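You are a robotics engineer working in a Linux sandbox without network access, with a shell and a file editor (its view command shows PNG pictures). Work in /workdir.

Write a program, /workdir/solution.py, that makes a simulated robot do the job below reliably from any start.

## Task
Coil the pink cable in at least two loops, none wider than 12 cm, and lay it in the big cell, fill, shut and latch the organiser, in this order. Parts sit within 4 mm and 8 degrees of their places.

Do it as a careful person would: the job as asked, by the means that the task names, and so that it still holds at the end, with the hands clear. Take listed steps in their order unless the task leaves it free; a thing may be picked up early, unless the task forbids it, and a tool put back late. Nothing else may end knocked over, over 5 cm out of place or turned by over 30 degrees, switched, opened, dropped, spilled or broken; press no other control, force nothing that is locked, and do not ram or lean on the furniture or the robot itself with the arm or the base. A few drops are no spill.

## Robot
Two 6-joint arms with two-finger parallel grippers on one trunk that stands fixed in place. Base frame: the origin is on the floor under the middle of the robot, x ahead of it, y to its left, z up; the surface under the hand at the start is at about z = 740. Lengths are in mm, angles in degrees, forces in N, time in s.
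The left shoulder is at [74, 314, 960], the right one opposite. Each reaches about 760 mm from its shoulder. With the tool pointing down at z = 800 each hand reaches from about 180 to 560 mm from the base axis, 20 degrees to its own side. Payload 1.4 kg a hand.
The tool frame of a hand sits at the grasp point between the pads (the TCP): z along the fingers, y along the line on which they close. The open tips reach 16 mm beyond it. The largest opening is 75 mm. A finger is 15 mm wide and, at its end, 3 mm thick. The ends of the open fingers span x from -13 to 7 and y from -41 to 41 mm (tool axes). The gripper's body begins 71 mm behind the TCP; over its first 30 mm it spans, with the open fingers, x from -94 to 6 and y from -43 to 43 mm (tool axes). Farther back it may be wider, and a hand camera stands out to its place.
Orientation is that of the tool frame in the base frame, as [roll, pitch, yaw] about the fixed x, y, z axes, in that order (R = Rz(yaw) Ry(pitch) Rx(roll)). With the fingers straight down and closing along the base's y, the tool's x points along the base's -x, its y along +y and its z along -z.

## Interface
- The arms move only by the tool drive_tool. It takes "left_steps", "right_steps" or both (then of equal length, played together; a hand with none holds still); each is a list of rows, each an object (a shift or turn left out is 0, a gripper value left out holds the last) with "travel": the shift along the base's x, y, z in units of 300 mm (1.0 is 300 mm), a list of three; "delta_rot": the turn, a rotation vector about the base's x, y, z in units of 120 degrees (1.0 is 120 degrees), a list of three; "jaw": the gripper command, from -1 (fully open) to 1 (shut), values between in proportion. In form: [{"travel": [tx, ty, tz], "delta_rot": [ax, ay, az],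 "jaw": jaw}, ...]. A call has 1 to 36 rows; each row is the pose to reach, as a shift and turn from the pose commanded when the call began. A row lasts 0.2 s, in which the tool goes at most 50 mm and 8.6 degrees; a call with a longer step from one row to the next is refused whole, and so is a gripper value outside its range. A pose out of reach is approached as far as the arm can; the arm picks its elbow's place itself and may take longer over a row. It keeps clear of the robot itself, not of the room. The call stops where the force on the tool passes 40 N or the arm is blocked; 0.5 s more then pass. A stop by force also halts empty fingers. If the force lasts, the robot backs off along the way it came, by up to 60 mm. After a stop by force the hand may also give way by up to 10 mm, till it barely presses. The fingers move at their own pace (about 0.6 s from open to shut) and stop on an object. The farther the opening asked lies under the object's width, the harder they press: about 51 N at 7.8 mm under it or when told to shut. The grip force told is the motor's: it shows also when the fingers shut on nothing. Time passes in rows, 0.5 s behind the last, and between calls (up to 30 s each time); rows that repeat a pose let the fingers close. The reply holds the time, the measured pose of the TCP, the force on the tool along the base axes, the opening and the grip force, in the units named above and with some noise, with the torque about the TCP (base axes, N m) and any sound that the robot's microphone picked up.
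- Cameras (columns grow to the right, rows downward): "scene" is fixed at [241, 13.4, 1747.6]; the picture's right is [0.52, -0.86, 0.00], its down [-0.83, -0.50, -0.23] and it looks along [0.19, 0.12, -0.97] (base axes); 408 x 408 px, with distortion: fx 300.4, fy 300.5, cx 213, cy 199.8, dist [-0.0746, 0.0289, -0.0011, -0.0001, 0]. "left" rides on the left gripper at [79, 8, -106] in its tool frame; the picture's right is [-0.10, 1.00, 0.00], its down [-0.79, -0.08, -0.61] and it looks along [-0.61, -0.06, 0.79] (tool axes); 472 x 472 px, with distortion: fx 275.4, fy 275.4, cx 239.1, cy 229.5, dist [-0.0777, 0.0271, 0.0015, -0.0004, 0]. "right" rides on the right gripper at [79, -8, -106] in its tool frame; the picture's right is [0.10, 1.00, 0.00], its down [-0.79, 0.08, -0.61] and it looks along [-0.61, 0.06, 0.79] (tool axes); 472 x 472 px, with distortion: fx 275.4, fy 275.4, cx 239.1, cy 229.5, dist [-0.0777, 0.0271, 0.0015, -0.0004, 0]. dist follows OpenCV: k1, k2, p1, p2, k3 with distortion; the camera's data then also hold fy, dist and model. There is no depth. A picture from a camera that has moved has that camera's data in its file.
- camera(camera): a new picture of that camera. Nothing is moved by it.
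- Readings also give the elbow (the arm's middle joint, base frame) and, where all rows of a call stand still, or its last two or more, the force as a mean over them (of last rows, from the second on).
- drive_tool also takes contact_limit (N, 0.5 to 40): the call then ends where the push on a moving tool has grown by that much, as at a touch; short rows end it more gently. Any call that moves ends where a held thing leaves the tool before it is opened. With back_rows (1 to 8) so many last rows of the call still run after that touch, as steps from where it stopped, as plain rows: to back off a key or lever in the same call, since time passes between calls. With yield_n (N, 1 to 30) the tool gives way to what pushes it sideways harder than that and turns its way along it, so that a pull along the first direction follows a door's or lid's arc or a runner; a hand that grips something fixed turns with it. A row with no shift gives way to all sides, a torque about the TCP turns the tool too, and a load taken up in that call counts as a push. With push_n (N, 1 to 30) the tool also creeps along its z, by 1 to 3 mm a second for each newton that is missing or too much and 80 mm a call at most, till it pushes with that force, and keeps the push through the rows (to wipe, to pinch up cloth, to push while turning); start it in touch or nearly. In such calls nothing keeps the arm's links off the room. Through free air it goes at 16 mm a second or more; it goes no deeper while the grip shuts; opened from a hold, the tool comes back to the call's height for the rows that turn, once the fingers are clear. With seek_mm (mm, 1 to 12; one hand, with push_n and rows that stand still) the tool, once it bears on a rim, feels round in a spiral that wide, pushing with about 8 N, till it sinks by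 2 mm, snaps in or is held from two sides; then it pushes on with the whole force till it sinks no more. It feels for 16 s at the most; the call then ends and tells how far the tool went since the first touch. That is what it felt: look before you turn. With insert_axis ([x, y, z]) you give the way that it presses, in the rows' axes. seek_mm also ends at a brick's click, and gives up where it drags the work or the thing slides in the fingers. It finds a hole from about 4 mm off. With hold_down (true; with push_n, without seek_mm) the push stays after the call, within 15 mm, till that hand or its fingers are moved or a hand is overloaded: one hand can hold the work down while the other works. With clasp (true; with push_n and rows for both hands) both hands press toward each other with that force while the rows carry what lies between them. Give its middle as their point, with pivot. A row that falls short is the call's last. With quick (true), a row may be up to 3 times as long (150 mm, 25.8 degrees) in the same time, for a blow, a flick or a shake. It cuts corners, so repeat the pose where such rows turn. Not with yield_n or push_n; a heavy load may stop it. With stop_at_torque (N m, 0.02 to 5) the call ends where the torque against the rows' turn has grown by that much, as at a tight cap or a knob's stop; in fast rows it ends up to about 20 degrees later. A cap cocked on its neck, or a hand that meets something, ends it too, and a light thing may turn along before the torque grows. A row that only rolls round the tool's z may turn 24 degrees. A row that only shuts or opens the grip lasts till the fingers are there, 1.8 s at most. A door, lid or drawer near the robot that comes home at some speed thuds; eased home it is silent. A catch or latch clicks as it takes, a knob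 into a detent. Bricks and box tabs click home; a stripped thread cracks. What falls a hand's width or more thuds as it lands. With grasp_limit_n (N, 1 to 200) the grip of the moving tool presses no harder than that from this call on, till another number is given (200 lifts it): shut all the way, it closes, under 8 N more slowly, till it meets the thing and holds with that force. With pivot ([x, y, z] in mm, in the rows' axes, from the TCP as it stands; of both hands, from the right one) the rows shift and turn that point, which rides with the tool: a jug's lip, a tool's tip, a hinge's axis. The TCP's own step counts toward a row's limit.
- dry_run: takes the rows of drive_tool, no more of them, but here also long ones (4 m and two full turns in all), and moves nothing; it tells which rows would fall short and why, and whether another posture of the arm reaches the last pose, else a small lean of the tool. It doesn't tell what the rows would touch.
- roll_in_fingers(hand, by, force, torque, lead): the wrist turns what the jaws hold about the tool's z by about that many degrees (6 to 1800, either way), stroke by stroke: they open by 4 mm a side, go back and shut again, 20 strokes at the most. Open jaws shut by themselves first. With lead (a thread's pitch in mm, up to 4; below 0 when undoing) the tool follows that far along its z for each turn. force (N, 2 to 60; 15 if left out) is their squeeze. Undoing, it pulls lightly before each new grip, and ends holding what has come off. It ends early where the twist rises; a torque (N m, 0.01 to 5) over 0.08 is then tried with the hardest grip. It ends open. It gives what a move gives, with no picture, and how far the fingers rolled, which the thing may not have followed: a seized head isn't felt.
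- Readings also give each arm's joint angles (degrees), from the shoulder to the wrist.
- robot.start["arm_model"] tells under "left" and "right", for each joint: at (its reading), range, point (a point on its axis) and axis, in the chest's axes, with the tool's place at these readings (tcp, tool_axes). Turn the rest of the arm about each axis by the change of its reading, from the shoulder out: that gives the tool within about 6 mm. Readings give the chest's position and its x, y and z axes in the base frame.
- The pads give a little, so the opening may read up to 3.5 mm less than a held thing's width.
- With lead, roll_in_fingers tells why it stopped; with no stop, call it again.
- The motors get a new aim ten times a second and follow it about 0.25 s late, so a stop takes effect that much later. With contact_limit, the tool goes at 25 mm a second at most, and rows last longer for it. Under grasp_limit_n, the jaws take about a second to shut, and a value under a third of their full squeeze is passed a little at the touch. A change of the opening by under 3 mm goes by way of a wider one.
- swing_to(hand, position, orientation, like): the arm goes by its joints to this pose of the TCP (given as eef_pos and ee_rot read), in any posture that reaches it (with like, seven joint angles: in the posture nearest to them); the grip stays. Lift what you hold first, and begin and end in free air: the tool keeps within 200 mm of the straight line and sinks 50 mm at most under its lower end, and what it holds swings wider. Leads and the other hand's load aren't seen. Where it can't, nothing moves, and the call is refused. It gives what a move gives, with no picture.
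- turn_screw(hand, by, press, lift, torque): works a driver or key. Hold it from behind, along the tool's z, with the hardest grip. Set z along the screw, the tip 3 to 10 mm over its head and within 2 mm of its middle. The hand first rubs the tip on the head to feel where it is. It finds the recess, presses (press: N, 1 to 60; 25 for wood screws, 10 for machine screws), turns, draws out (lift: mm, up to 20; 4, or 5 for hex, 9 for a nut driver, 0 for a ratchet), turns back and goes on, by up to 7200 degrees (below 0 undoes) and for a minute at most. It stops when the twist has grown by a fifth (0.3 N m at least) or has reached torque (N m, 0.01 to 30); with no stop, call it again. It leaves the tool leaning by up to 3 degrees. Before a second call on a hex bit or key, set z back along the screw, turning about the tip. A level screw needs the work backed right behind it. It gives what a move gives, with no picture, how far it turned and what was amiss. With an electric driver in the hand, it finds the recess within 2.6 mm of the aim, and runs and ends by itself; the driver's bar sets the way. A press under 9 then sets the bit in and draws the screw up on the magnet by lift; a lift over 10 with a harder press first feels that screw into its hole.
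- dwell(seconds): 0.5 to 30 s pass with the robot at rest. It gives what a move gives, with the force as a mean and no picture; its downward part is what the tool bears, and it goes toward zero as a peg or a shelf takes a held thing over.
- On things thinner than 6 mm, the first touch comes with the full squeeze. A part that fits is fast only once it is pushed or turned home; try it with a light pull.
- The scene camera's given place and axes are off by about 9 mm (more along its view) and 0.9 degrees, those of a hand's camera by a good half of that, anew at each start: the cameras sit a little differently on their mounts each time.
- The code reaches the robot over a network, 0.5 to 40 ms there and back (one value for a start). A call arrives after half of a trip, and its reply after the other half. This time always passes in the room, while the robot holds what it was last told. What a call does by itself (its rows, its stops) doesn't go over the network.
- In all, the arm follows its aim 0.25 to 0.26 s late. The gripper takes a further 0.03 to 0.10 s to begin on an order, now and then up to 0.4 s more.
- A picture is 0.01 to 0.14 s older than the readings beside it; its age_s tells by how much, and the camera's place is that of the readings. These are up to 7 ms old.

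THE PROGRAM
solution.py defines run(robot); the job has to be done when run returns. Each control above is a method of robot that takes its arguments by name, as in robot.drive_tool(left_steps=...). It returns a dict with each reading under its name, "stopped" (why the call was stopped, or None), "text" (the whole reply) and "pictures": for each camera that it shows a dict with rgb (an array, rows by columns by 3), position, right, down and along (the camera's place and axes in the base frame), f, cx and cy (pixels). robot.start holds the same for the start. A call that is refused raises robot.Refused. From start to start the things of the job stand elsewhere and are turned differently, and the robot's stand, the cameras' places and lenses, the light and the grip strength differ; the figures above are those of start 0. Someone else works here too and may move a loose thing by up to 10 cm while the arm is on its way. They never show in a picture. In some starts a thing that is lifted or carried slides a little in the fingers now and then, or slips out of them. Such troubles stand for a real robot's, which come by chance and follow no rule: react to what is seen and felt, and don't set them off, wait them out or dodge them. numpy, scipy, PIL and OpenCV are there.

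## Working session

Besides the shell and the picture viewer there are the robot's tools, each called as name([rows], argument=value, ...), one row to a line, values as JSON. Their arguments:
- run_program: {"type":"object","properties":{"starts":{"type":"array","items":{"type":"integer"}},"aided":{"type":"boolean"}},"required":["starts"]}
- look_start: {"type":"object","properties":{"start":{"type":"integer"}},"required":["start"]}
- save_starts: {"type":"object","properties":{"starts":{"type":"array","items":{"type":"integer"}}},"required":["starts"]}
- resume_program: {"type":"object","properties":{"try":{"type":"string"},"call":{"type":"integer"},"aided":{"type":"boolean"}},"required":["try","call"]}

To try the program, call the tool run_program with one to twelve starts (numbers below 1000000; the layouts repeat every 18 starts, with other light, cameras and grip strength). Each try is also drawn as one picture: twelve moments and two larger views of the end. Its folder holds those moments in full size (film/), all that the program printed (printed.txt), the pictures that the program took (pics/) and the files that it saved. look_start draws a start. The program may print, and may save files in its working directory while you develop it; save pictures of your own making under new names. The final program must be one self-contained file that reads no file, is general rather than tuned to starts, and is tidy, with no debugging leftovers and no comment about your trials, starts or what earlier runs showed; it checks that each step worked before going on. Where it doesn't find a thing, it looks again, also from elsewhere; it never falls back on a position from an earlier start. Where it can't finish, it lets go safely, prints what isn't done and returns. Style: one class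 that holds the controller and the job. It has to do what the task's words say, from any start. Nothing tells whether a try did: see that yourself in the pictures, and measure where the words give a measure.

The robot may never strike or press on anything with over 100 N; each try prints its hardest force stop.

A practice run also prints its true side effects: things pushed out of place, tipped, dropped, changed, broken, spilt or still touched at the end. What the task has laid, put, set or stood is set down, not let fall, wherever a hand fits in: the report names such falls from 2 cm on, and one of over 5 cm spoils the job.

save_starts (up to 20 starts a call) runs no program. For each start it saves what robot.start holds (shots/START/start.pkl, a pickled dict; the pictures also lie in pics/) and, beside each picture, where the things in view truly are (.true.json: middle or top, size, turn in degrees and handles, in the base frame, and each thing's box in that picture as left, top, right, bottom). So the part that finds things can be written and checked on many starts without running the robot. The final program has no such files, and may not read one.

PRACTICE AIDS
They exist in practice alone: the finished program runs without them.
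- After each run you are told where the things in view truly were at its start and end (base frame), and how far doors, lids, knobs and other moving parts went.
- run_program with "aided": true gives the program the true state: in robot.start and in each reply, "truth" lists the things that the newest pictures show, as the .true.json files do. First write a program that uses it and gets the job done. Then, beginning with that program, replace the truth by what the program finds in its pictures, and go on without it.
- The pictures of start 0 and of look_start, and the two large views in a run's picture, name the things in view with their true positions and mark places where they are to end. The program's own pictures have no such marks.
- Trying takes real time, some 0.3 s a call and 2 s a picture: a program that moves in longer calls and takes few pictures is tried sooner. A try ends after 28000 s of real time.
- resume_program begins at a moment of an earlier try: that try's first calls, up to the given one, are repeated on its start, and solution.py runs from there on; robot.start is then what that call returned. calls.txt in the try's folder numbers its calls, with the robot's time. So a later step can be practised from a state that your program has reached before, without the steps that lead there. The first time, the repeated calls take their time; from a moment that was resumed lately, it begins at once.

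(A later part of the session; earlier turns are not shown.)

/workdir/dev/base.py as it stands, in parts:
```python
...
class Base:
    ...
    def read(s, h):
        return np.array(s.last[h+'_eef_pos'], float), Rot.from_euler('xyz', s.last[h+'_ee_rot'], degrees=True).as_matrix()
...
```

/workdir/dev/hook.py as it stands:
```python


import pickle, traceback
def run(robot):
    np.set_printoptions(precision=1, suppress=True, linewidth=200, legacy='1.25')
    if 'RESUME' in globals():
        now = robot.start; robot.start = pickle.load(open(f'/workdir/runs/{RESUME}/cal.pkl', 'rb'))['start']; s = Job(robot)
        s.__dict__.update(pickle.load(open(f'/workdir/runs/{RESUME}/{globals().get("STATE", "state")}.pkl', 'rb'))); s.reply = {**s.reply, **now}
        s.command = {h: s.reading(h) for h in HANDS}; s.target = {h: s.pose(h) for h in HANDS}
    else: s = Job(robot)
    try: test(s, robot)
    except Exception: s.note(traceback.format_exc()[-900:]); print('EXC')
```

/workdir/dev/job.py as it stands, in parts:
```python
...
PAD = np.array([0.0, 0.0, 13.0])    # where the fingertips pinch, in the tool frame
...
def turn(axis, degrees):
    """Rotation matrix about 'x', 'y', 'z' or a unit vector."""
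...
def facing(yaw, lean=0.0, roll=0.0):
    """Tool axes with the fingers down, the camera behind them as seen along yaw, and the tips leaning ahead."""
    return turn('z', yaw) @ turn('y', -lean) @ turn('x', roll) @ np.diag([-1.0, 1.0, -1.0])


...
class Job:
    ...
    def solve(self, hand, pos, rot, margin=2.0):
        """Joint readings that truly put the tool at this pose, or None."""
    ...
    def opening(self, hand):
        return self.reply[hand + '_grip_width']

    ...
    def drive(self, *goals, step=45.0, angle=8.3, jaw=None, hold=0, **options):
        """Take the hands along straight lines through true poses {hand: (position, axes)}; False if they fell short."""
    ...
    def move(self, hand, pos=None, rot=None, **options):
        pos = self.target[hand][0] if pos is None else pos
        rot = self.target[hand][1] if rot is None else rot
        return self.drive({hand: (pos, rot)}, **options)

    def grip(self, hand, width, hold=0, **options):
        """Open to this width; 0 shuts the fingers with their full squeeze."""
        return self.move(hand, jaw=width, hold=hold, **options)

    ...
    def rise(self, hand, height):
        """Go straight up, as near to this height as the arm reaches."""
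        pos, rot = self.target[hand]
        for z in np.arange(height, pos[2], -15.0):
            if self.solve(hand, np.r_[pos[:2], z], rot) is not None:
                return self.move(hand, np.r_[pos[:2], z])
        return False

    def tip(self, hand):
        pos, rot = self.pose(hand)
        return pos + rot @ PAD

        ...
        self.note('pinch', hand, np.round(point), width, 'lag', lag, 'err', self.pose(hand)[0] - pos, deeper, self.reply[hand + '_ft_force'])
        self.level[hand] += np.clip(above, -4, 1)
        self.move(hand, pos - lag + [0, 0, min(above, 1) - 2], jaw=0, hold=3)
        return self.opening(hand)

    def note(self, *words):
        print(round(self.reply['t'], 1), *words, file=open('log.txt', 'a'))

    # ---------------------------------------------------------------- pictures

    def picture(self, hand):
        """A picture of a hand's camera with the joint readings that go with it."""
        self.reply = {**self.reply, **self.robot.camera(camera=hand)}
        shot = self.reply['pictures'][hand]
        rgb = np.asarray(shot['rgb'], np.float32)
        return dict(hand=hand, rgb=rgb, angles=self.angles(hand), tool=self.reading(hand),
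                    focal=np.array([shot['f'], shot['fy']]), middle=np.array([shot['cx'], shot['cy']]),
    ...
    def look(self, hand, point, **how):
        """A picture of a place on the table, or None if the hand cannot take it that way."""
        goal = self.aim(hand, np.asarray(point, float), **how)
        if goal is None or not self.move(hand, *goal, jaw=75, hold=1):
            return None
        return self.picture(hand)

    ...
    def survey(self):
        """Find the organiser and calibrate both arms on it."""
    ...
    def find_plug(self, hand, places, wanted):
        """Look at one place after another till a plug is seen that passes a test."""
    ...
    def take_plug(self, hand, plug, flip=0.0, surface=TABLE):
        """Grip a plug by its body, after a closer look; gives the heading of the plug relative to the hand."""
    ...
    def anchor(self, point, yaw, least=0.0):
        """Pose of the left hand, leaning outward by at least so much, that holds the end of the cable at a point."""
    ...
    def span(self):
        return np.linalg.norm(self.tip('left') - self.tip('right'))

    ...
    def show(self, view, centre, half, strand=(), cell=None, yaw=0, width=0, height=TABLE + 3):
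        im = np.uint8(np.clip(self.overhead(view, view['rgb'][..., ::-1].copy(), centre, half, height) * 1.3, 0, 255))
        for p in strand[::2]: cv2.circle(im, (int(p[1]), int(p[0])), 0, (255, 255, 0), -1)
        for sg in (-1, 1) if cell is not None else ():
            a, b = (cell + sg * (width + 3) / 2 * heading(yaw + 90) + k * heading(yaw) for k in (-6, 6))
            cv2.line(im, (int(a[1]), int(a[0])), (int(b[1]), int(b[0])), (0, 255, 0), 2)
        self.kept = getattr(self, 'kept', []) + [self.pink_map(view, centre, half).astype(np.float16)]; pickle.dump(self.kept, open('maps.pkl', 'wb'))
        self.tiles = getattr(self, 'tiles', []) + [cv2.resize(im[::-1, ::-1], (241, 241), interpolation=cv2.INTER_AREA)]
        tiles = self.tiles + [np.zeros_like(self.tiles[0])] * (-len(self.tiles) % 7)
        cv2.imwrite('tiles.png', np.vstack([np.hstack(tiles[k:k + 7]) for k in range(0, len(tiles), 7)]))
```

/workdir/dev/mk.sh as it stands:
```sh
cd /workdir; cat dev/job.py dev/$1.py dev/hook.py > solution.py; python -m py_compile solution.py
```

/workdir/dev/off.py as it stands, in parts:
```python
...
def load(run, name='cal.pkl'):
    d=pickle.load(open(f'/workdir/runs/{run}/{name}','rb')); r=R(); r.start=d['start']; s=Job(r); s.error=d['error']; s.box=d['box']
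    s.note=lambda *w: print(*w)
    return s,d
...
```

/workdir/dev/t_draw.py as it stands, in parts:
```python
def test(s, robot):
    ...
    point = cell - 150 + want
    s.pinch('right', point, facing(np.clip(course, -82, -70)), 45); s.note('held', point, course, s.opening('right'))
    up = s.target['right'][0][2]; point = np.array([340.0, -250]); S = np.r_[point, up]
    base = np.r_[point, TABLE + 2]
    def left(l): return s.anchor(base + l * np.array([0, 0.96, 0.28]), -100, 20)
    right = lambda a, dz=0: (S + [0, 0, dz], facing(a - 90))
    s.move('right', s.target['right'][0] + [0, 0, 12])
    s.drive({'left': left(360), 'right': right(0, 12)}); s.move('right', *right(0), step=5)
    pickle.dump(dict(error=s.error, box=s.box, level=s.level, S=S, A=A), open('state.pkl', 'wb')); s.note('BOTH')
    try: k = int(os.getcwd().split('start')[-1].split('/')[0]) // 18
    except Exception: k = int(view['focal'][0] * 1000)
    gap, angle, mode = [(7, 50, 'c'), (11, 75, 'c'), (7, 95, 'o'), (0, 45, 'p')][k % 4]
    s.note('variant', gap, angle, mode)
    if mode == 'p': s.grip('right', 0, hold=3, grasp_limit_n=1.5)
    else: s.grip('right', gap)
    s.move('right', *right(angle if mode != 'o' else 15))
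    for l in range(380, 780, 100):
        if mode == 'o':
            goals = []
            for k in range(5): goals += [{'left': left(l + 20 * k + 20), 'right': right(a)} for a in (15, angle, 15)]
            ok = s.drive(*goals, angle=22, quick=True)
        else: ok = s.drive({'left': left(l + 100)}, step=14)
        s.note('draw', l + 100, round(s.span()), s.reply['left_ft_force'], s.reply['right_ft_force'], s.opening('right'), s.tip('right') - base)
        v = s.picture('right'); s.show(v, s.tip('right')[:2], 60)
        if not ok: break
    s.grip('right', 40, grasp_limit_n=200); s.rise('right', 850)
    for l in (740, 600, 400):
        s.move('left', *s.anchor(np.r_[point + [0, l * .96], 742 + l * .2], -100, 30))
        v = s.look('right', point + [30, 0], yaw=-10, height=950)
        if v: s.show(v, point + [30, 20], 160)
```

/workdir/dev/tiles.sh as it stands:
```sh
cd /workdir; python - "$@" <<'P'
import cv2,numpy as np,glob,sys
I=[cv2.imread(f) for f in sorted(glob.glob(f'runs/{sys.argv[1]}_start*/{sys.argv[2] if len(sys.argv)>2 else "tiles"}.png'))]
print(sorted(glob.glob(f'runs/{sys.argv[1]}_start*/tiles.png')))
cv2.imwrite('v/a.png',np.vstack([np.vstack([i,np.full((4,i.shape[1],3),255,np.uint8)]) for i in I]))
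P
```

```bash
cd /workdir/dev; cat > chk.py <<'E'
from off import *
s,d=load('021_start13')
def level(yaw,pitch,spin_): return facing(yaw,90+pitch)@turn('z',spin_)
def ik(h,p,r):
    q=s.solve(h,np.array(p,float),r); 
    return '   -   ' if q is None else '%3d/%3d'%(q[3],q[4])
for x,y,yaw in ((450,0,0),(500,0,0),(500,0,-25),(500,150,10),(550,150,10),(500,280,15)):
  for pitch in (-15,0,12):
    print(x,y,yaw,pitch,[ik('left',(x,y,z),level(yaw,pitch,45)) for z in range(900,1300,60)])
E
python chk.py
```

```text
450 0 0 -15 ['-34/144', '-22/144', ' -9/144', '  3/144', ' 17/144', ' 32/144', ' 58/144']
450 0 0 0 ['-74/148', '-63/148', '-51/148', '-38/148', '-24/148', '-11/148', '  3/148']
450 0 0 12 ['   -   ', '   -   ', '-84/147', '-72/147', '-59/147', '-46/147', '-32/147']
500 0 0 -15 ['-33/139', '-22/139', '-10/139', '  2/139', ' 16/139', ' 32/139', '   -   ']
500 0 0 0 ['-69/142', '-59/142', '-48/142', '-35/142', '-22/142', ' -9/142', '  5/142']
500 0 0 12 ['   -   ', '   -   ', '-77/141', '-66/141', '-53/141', '-41/141', '-27/141']
500 0 -25 -15 ['-48/109', '-35/109', '-22/109', ' -9/109', '  4/109', ' 18/109', ' 36/109']
500 0 -25 0 ['-78/110', '-66/110', '-53/110', '-39/110', '-25/110', '-12/110', '  1/110']
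500 0 -25 12 ['   -   ', '   -   ', '-77/110', '-63/110', '-50/110', '-36/110', '-22/110']
500 150 10 -15 ['-45/135', '-31/135', '-17/135', ' -3/135', ' 10/135', ' 24/135', ' 41/135']
500 150 10 0 ['-82/139', '-69/139', '-54/139', '-40/139', '-26/139', '-12/139', '  1/139']
500 150 10 12 ['   -   ', '   -   ', '-86/138', '-71/138', '-56/138', '-42/138', '-29/138']
550 150 10 -15 ['-41/131', '-29/131', '-16/131', ' -3/131', ' 10/131', ' 24/131', ' 45/131']
550 150 10 0 ['-76/134', '-64/134', '-51/134', '-38/134', '-25/134', '-11/134', '  2/134']
550 150 10 12 ['   -   ', '   -   ', '-79/133', '-66/133', '-53/133', '-40/133', '-26/133']
500 280 15 -15 ['-54/122', '-38/122', '-22/122', ' -7/122', '  6/122', ' 19/122', ' 34/122']
500 280 15 0 ['   -   ', '-74/125', '-57/125', '-40/125', '-25/125', '-11/125', '  1/125']
500 280 15 12 ['   -   ', '   -   ', '   -   ', '-69/124', '-53/124', '-38/124', '-24/124']
```

```bash
cd /workdir; cat > dev/t_air.py <<'E'

def level(yaw, pitch, roll): return facing(yaw, 90 + pitch) @ turn('z', roll)
def raw(s, hand):
    v = s.picture(hand); im = cv2.resize(np.uint8(np.clip(v['rgb'][90:390, 90:390, ::-1] * 1.4, 0, 255)), (241, 241), interpolation=cv2.INTER_AREA)
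    s.tiles = getattr(s, 'tiles', []) + [im]
    tiles = s.tiles + [np.zeros_like(s.tiles[0])] * (-len(s.tiles) % 7)
    cv2.imwrite('tiles.png', np.vstack([np.hstack(tiles[k:k + 7]) for k in range(0, len(tiles), 7)]))
def puller(p, pitch, yaw=-90):
    rot = turn('y', -pitch) @ facing(yaw); return np.array(p, float) - rot @ PAD, rot
def slot(p, yaw, pitch, roll):
    rot = level(yaw, pitch, roll); return np.array(p, float) + 22 * rot[:, 2], rot
def plan(angle):
    out = []
    for P, pitch, S, yaw, up in (((465, -170, 1110), 50, (490, -20, 980), 0, 0), ((440, -300, 1080), 60, (490, -20, 1040), 10, 8), ((420, -420, 1060), 60, (490, -20, 1080), 10, 10),
                                 ((390, -540, 1020), 60, (490, -20, 1100), 10, 10), ((380, -600, 1000), 60, (490, 20, 1100), 10, 10), ((380, -600, 1000), 60, (490, 120, 1100), 10, 10), ((380, -600, 1000), 60, (490, 220, 1100), 10, 10)):
        d = np.subtract(P, S); phi = np.degrees(np.arctan2(-d[1], d[2]))
        out.append({'right': puller(P, pitch), 'left': slot(S, yaw, up, phi - angle)})
    return out
def test(s, robot):
    import os
    views = s.survey()
    pickle.dump(dict(views=views, error=s.error, box=s.box, start={k: v for k, v in robot.start.items() if k != 'pictures'}), open('cal.pkl', 'wb'))
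    k = int(os.getcwd().split('start')[-1]) // 18
    gap, angle = [(7, 45), (10, 65), (7, 65), (14, 85)][k % 4]
    s.note('variant', gap, angle)
    plug = s.find_plug('right', [(470, -200), (480, -360), (480, -60)], lambda plug: plug[2] > 14.5)
    s.take_plug('right', plug)
    s.move('right', *puller((420, -250, 900), 20, -60))
    s.move('right', *puller((500, -40, 1130), 55, -80))
    s.move('right', *puller((490, -100, 1120), 50))
    s.move('left', *slot((370, 250, 1000), -10, -10, 0))
    s.move('left', *slot((400, 15, 970), -20, 0, 0), hold=2); raw(s, 'left')
    s.move('left', *slot((490, -20, 970), -20, 0, 0), step=25); raw(s, 'left')
    s.grip('left', gap, hold=2); raw(s, 'left')
    pickle.dump(dict(error=s.error, box=s.box, level=s.level), open('state.pkl', 'wb')); s.note('BOTH')
    for n, goal in enumerate(plan(angle)):
        ok = s.drive(goal, step=14)
        s.note('draw', round(s.span()), s.reply['left_ft_force'], s.reply['right_ft_force'], s.opening('left'), s.tip('left') - s.target['left'][0], s.tip('right') - s.target['right'][0])
        if n in (0, 1, 3, 5, 6): raw(s, 'left')
        if not ok: return
    s.grip('left', 0, hold=3); s.note('held', s.opening('left'))
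    s.drive({'right': puller((400, -450, 900), 20), 'left': s.anchor((400, 370, 900), 90, 0)})
    s.drive({'right': puller((400, -330, 748), 0), 'left': s.anchor((400, 470, 830), 90, 0)})
    s.grip('right', 40); s.rise('right', 850)
    for y in (470, 300, 100):
        s.move('left', *s.anchor((400, y, 830), 60, 0))
        v = s.look('right', (380, -280), yaw=0, height=950)
        if v: s.show(v, np.array([380, -260]), 160)
E
cat > dev/chk.py <<'E'
from off import *
import job
s,d=load('021_start13')
exec(open('t_air.py').read())
def ik(h,p,r):
    q=s.solve(h,np.array(p,float),r); return None if q is None else np.round(q)
for g in [{'right':puller((420, -250, 900), 20, -60),'left':slot((370, 250, 1000), -10, -10, 0)},{'right':puller((500, -40, 1130), 55, -80),'left':slot((400, 15, 970), -20, 0, 0)},{'right':puller((490, -100, 1120), 50),'left':slot((490, -20, 970), -20, 0, 0)}]+plan(65)+[{'right': puller((400, -450, 900), 20), 'left': s.anchor((400, 370, 900), 90, 0)},{'right': puller((400, -330, 748), 0), 'left': s.anchor((400, 470, 830), 90, 0)},{'left':s.anchor((400, 100, 830), 60, 0)}]:
    print(*[ik(h,*p) for h,p in g.items()])
E
cd dev; python chk.py
```

```text
[  4.   7. 113.  37.  93.  60.] [  9. -33. 159. -27.  91.   4.]
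[ 38.  11.  76.  41. 121. 101.] [ 50.  15. 141. -67. 122.   4.]
[ 30.   3.  85.  42. 113. 107.] [ 43.  29. 119. -59. 115.   4.]
[ 19.  -9.  99.  38. 106. 100.] [ 48.  31. 113. -55. 140.  20.]
[-10. -24. 125.  16.  83.  83.] [ 52.  36.  99. -63. 153. -27.]
[-37. -15. 122.  16.  59.  66.] [ 53.  35.  94. -61. 153. -42.]
[-57.   4. 112.  18.  45.  49.] [ 53.  34.  91. -57. 153. -48.]
[-63.  16. 101.  22.  41.  42.] [ 50.  28. 101. -58. 150. -46.]
[-63.  16. 101.  22.  41.  42.] [ 39.  13. 120. -59. 140. -40.]
[-63.  16. 101.  22.  41.  42.] [ 25.   2. 132. -57. 126. -35.]
[-33.  13. 108.  40.  81.  55.] [-18.  21.  95.  63.  93.  76.]
[-11.  34. 113.  30.  92.  76.] [-31.  35.  91.  54.  93.  62.]
[25. 34. 92. 53. 93. 88.]
```

```bash
cd /workdir; sed -i 's/900), 90, 0)/900), -50, 0)/; s/830), 90, 0)/830), -50, 0)/; s/830), 60, 0)/830), -50, 0)/' dev/t_air.py; sh dev/mk.sh t_air
```

```text
(no output)
```

run_program(starts=[13,31,49,67], aided=true)

```text
start 13: the program ran to its end; ended at 100 s after 75 calls; force stops 0; side effects: guest lead is still touched; picture: runs/026_start13/film.png
truly, at the start (base frame, mm): pink cable middle [277.0, -136.0, 742.0]; big cell top [363.0, 90.0, 742.0], turned -100.0 degrees; guest cable organiser middle [366.0, 123.0, 753.0], turned -100.0 degrees; strapped white cable middle [410.0, 183.0, 752.0], turned -100.0 degrees; strapped white cable middle [439.0, 411.0, 750.0], turned 117.0 degrees; small pink plug middle [364.0, -117.0, 743.0], turned -127.0 degrees; wide pink plug middle [401.0, -70.0, 744.0], turned -127.0 degrees; organiser lid middle [497.0, 101.0, 751.0], turned to 188.4 degrees (shut 0.0, open 200.0)
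truly, at the end (base frame, mm): pink cable middle [441.0, 23.0, 787.0]; guest cable organiser middle [366.0, 123.0, 753.0], turned -100.0 degrees; strapped white cable middle [439.0, 411.0, 750.0], turned 117.0 degrees; small pink plug middle [428.0, 126.0, 826.0], turned -58.0 degrees; organiser lid middle [497.0, 101.0, 751.0], turned to 188.4 degrees (shut 0.0, open 200.0); wide pink plug middle [394.0, -308.0, 749.0], turned 161.0 degrees; leaflet middle [719.0, 193.0, 873.0], turned -75.0 degrees
truly, parts that move: organiser lid turns from 0 (shut) to 200 (open) degrees: 188.4 at the start, 188.4 to 188.4 on the way, 188.4 at the end; right organiser latch turns from 0 (shut) to 110 (open) degrees: 88 at the start, 88 to 88 on the way, 88 at the end; left organiser latch turns from 0 (shut) to 110 (open) degrees: 88 at the start, 88 to 88 on the way, 88 at the end

start 31: the program ran to its end; ended at 94 s after 75 calls; force stops 0; side effects: none; picture: runs/026_start31/film.png
truly, at the start (base frame, mm): pink cable middle [277.0, -136.0, 742.0]; big cell top [363.0, 90.0, 742.0], turned -100.0 degrees; guest cable organiser middle [366.0, 123.0, 753.0], turned -100.0 degrees; strapped white cable middle [410.0, 183.0, 752.0], turned -100.0 degrees; strapped white cable middle [439.0, 411.0, 750.0], turned 117.0 degrees; small pink plug middle [364.0, -117.0, 743.0], turned -127.0 degrees; wide pink plug middle [401.0, -70.0, 744.0], turned -127.0 degrees; organiser lid middle [497.0, 101.0, 751.0], turned to 188.4 degrees (shut 0.0, open 200.0); leaflet middle [719.0, 193.0, 873.0], turned -75.0 degrees
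truly, at the end (base frame, mm): pink cable middle [529.0, -249.0, 746.0]; big cell top [363.0, 90.0, 742.0], turned -100.0 degrees; guest cable organiser middle [366.0, 123.0, 753.0], turned -100.0 degrees; strapped white cable middle [410.0, 183.0, 752.0], turned -100.0 degrees; strapped white cable middle [439.0, 411.0, 750.0], turned 117.0 degrees; organiser lid middle [497.0, 101.0, 751.0], turned to 188.4 degrees (shut 0.0, open 200.0); wide pink plug middle [406.0, -302.0, 745.0], turned -91.0 degrees; small pink plug middle [525.0, -227.0, 743.0], turned 93.0 degrees; leaflet middle [719.0, 193.0, 873.0], turned -75.0 degrees
truly, parts that move: organiser lid turns from 0 (shut) to 200 (open) degrees: 188.4 at the start, 188.4 to 188.4 on the way, 188.4 at the end; right organiser latch turns from 0 (shut) to 110 (open) degrees: 88 at the start, 88 to 88 on the way, 88 at the end; left organiser latch turns from 0 (shut) to 110 (open) degrees: 88 at the start, 88 to 88 on the way, 88 at the end

start 49: the program ran to its end; ended at 90 s after 73 calls; force stops 0; side effects: none; picture: runs/026_start49/film.png
truly, at the start (base frame, mm): pink cable middle [277.0, -136.0, 742.0]; big cell top [363.0, 90.0, 742.0], turned -100.0 degrees; guest cable organiser middle [366.0, 123.0, 753.0], turned -100.0 degrees; strapped white cable middle [410.0, 183.0, 752.0], turned -100.0 degrees; strapped white cable middle [439.0, 411.0, 750.0], turned 117.0 degrees; small pink plug middle [364.0, -117.0, 743.0], turned -127.0 degrees; wide pink plug middle [401.0, -70.0, 744.0], turned -127.0 degrees; organiser lid middle [497.0, 101.0, 751.0], turned to 188.4 degrees (shut 0.0, open 200.0)
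truly, at the end (base frame, mm): pink cable middle [374.0, -234.0, 743.0]; big cell top [363.0, 90.0, 742.0], turned -100.0 degrees; guest cable organiser middle [366.0, 123.0, 753.0], turned -100.0 degrees; strapped white cable middle [410.0, 183.0, 752.0], turned -100.0 degrees; strapped white cable middle [439.0, 411.0, 750.0], turned 117.0 degrees; organiser lid middle [497.0, 101.0, 751.0], turned to 188.4 degrees (shut 0.0, open 200.0); wide pink plug middle [421.0, -340.0, 745.0], turned -141.0 degrees; small pink plug middle [548.0, -96.0, 743.0], turned -142.0 degrees; leaflet middle [719.0, 193.0, 873.0], turned -75.0 degrees
truly, parts that move: organiser lid turns from 0 (shut) to 200 (open) degrees: 188.4 at the start, 188.4 to 188.4 on the way, 188.4 at the end; right organiser latch turns from 0 (shut) to 110 (open) degrees: 88 at the start, 88 to 88 on the way, 88 at the end; left organiser latch turns from 0 (shut) to 110 (open) degrees: 88 at the start, 88 to 88 on the way, 88 at the end

start 67: the program ran to its end; ended at 91 s after 73 calls; force stops 0; side effects: none; picture: runs/026_start67/film.png
truly, at the start (base frame, mm): pink cable middle [277.0, -136.0, 742.0]; big cell top [362.0, 90.0, 742.0], turned -100.0 degrees; guest cable organiser middle [366.0, 123.0, 753.0], turned -100.0 degrees; strapped white cable middle [410.0, 183.0, 752.0], turned -100.0 degrees; strapped white cable middle [439.0, 412.0, 750.0], turned 117.0 degrees; small pink plug middle [364.0, -117.0, 743.0], turned -127.0 degrees; wide pink plug middle [401.0, -70.0, 744.0], turned -127.0 degrees; organiser lid middle [497.0, 101.0, 751.0], turned to 188.4 degrees (shut 0.0, open 200.0)
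truly, at the end (base frame, mm): pink cable middle [418.0, -290.0, 750.0]; guest cable organiser middle [366.0, 123.0, 753.0], turned -100.0 degrees; strapped white cable middle [410.0, 183.0, 752.0], turned -100.0 degrees; strapped white cable middle [439.0, 412.0, 750.0], turned 117.0 degrees; organiser lid middle [497.0, 101.0, 751.0], turned to 188.4 degrees (shut 0.0, open 200.0); wide pink plug middle [376.0, -324.0, 748.0], turned -99.0 degrees; small pink plug middle [515.0, -96.0, 743.0], turned -121.0 degrees; leaflet middle [719.0, 193.0, 873.0], turned -75.0 degrees
truly, parts that move: organiser lid turns from 0 (shut) to 200 (open) degrees: 188.4 at the start, 188.4 to 188.4 on the way, 188.4 at the end; left organiser latch turns from 0 (shut) to 110 (open) degrees: 88 at the start, 88 to 88 on the way, 88 at the end; right organiser latch turns from 0 (shut) to 110 (open) degrees: 88 at the start, 88 to 88 on the way, 88 at the end
```

```bash
cd /workdir; for d in runs/026*; do echo == $d; grep -v "plug\|pinch\|box\|BOTH\|held 1[45]\|workdir/runs" $d/log.txt | cut -c1-150 | grep -v "^ *File\|^    \|Traceback"; done; sh dev/tiles.sh 026
```

```text
== runs/026_start13
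37.9 variant 7 45
63.7 draw 197 [-1.1, 1.0, -0.2] [1.9, 1.5, 0.9] 7.6 [11.6 -1.6  5.8] [  9.1   3.5 -13.3]
67.0 draw 295 [-1.0, 2.1, -0.8] [1.6, 0.9, 0.8] 7.2 [12.3  2.2  2.2] [12.6  4.6 -7.9]
69.7 draw 410 [0.3, -1.4, 0.0] [0.3, 1.8, 0.1] 7.2 [12.  -0.9 -9.5] [10.5  6.5 -8.7]
72.2 draw 537 [-0.9, 0.0, -1.0] [-0.2, 2.4, 0.3] 7.2 [ 13.1  -2.9 -11.3] [12.9  5.4 -6.8]
73.9 draw 635 [0.4, -2.4, -0.6] [-2.2, 4.8, -0.5] 7.2 [12.2 -5.6 -7.2] [12.6  6.3 -6.1]
76.1 draw 734 [1.1, -3.2, 0.0] [-0.5, 2.9, -1.0] 7.2 [13.4 -5.  -4.1] [12.8  6.  -5.8]
78.3 draw 834 [1.7, -2.0, -0.9] [-0.3, 2.7, -0.5] 7.2 [13.8 -2.8 -0.3] [12.8  6.  -5.6]
84.5 held 0.0
== runs/026_start31
38.2 variant 10 65
63.6 draw 190 [-0.7, -0.6, 0.6] [2.0, 2.1, 0.4] 10.2 [ 9.9 -5.3  8.1] [  8.3   5.9 -14.6]
66.2 draw 282 [-2.2, 0.1, -0.5] [1.9, 1.6, 1.0] 10.2 [ 8.6 -6.4  2.4] [11.3  9.  -6. ]
68.8 draw 411 [-1.1, 0.5, -1.6] [-0.2, 2.7, -1.8] 10.1 [12.2 -2.  -7.8] [ 9.6  4.9 -9.8]
71.4 draw 545 [-0.6, 0.2, -1.3] [-0.5, 1.1, -1.3] 9.9 [12.4  0.8 -8.9] [11.5  1.6 -7.5]
73.0 draw 646 [2.2, -2.2, -0.7] [0.1, 2.5, -0.9] 9.9 [12.2 -0.2 -3.4] [11.1  1.7 -7.8]
75.2 draw 744 [1.5, -1.8, -1.0] [-0.9, 1.4, -0.9] 9.9 [12.7  0.5  0.5] [11.1  1.6 -7.6]
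77.4 draw 842 [1.2, -0.8, -0.2] [0.0, 2.1, -1.1] 9.9 [12.8  1.1  0.1] [11.1  1.5 -7.5]
79.0 held 0.0
== runs/026_start49
34.3 variant 7 65
59.7 draw 178 [-2.0, -0.4, 1.7] [1.5, 3.1, 0.8] 7.0 [  8.3 -10.7  10.9] [  6.9  11.1 -18. ]
62.5 draw 271 [-0.1, -3.0, -0.5] [1.8, 3.0, 0.6] 7.0 [  7.5 -11.3   4.2] [11.3 14.9 -6.5]
65.1 draw 398 [-1.4, 0.1, -0.6] [-1.4, 3.3, -1.6] 7.0 [10.3 -8.6 -3.7] [ 9.7 11.7 -6.4]
67.7 draw 542 [-0.4, 1.1, -1.1] [-0.4, 1.9, -1.0] 6.7 [12.5 -1.5 -8.2] [12.   2.3 -7.8]
69.2 draw 645 [0.6, -2.1, -0.8] [-0.8, 2.9, -1.1] 6.7 [12.9 -0.5 -3.1] [12.3  2.  -6.9]
71.4 draw 743 [2.4, -2.7, -0.1] [-0.5, 3.0, 0.1] 6.7 [13.9  0.2 -0.2] [12.4  2.  -6.8]
73.6 draw 841 [0.5, -1.7, 0.4] [-0.7, 2.6, -0.3] 6.7 [13.3  0.   2.2] [12.3  1.8 -6.8]
75.2 held 0.0
== runs/026_start67
34.4 variant 14 85
60.0 draw 184 [-1.9, -0.2, 2.2] [1.5, 3.0, 1.0] 13.9 [ 8.6 -8.7  9.3] [  7.6   7.5 -16.8]
62.8 draw 270 [-2.3, -1.2, 0.5] [1.7, 3.8, 1.4] 13.9 [  7.2 -13.4   3.5] [10.2 14.6 -5.2]
65.4 draw 392 [-0.9, -1.5, -1.2] [0.0, 3.4, -0.7] 13.9 [ 10.4 -11.9  -9.8] [ 9.9 14.  -8.3]
67.9 draw 543 [0.7, -0.3, -0.5] [-1.2, 2.0, -0.4] 13.6 [13.6 -0.9 -6.7] [11.2  2.1 -6.4]
69.5 draw 647 [1.2, -2.1, -0.2] [-0.9, 2.6, -1.9] 13.6 [13.6  0.1 -1.8] [12.   1.3 -6.1]
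71.6 draw 743 [1.4, -3.0, -0.6] [-0.5, 1.6, -0.3] 13.6 [14.  -0.7 -1.6] [12.   1.2 -6. ]
73.8 draw 844 [1.5, -0.7, -0.7] [-0.7, 2.0, 0.1] 13.6 [14.5  1.7  2.4] [12.   1.1 -5.9]
75.4 held 0.0
['runs/026_start13/tiles.png', 'runs/026_start31/tiles.png', 'runs/026_start49/tiles.png', 'runs/026_start67/tiles.png']
```

View /workdir/v/a.png

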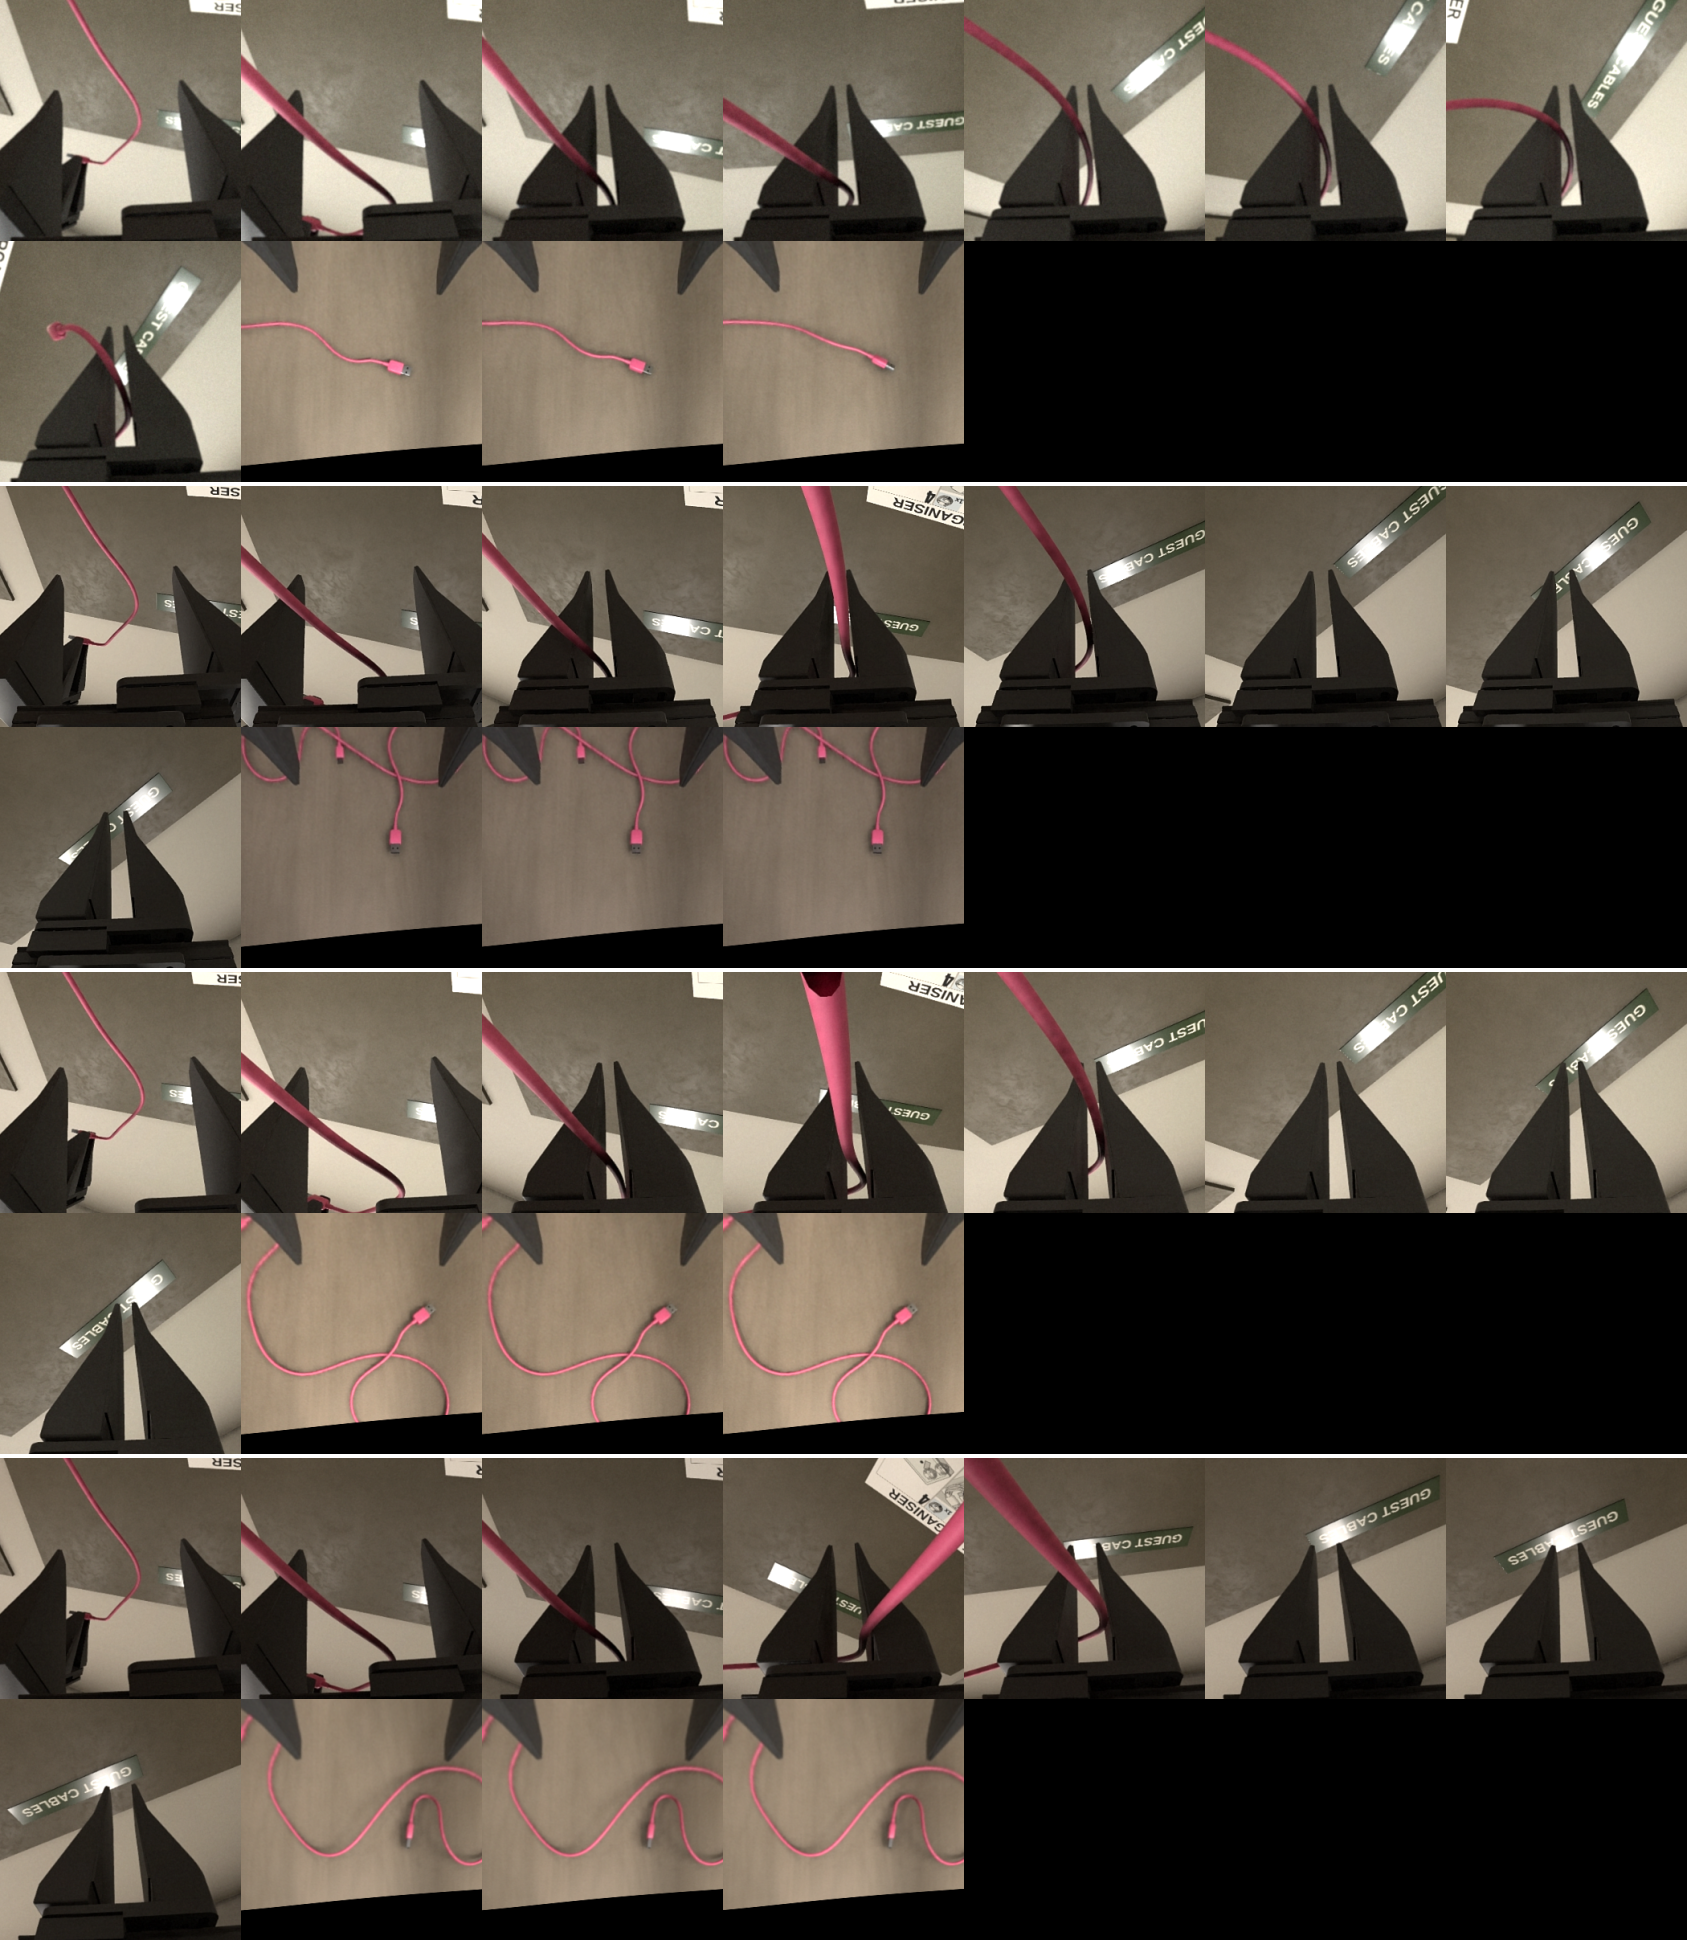

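```bash
cd /workdir
ls runs/026_start13 runs/026_start13/film; python - <<'P'
import cv2,glob,numpy as np
I=[cv2.imread(f'runs/026_start{k}/film.png') for k in (13,49)]
print(I[0].shape)
cv2.imwrite('v/a.png',np.vstack([i[int(i.shape[0]*0.52):] for i in I]))
P
```

```text
runs/026_start13:
cal.pkl
calls.txt
film
film.png
log.txt
maps.pkl
pics
printed.txt
solution.py
state.pkl
tiles.png

runs/026_start13/film:
00_0s.png
01_12s.png
02_18s.png
03_29s.png
04_34s.png
05_46s.png
06_53s.png
07_64s.png
08_70s.png
09_84s.png
10_90s.png
11_100s.png
(1000, 1280, 3)
```

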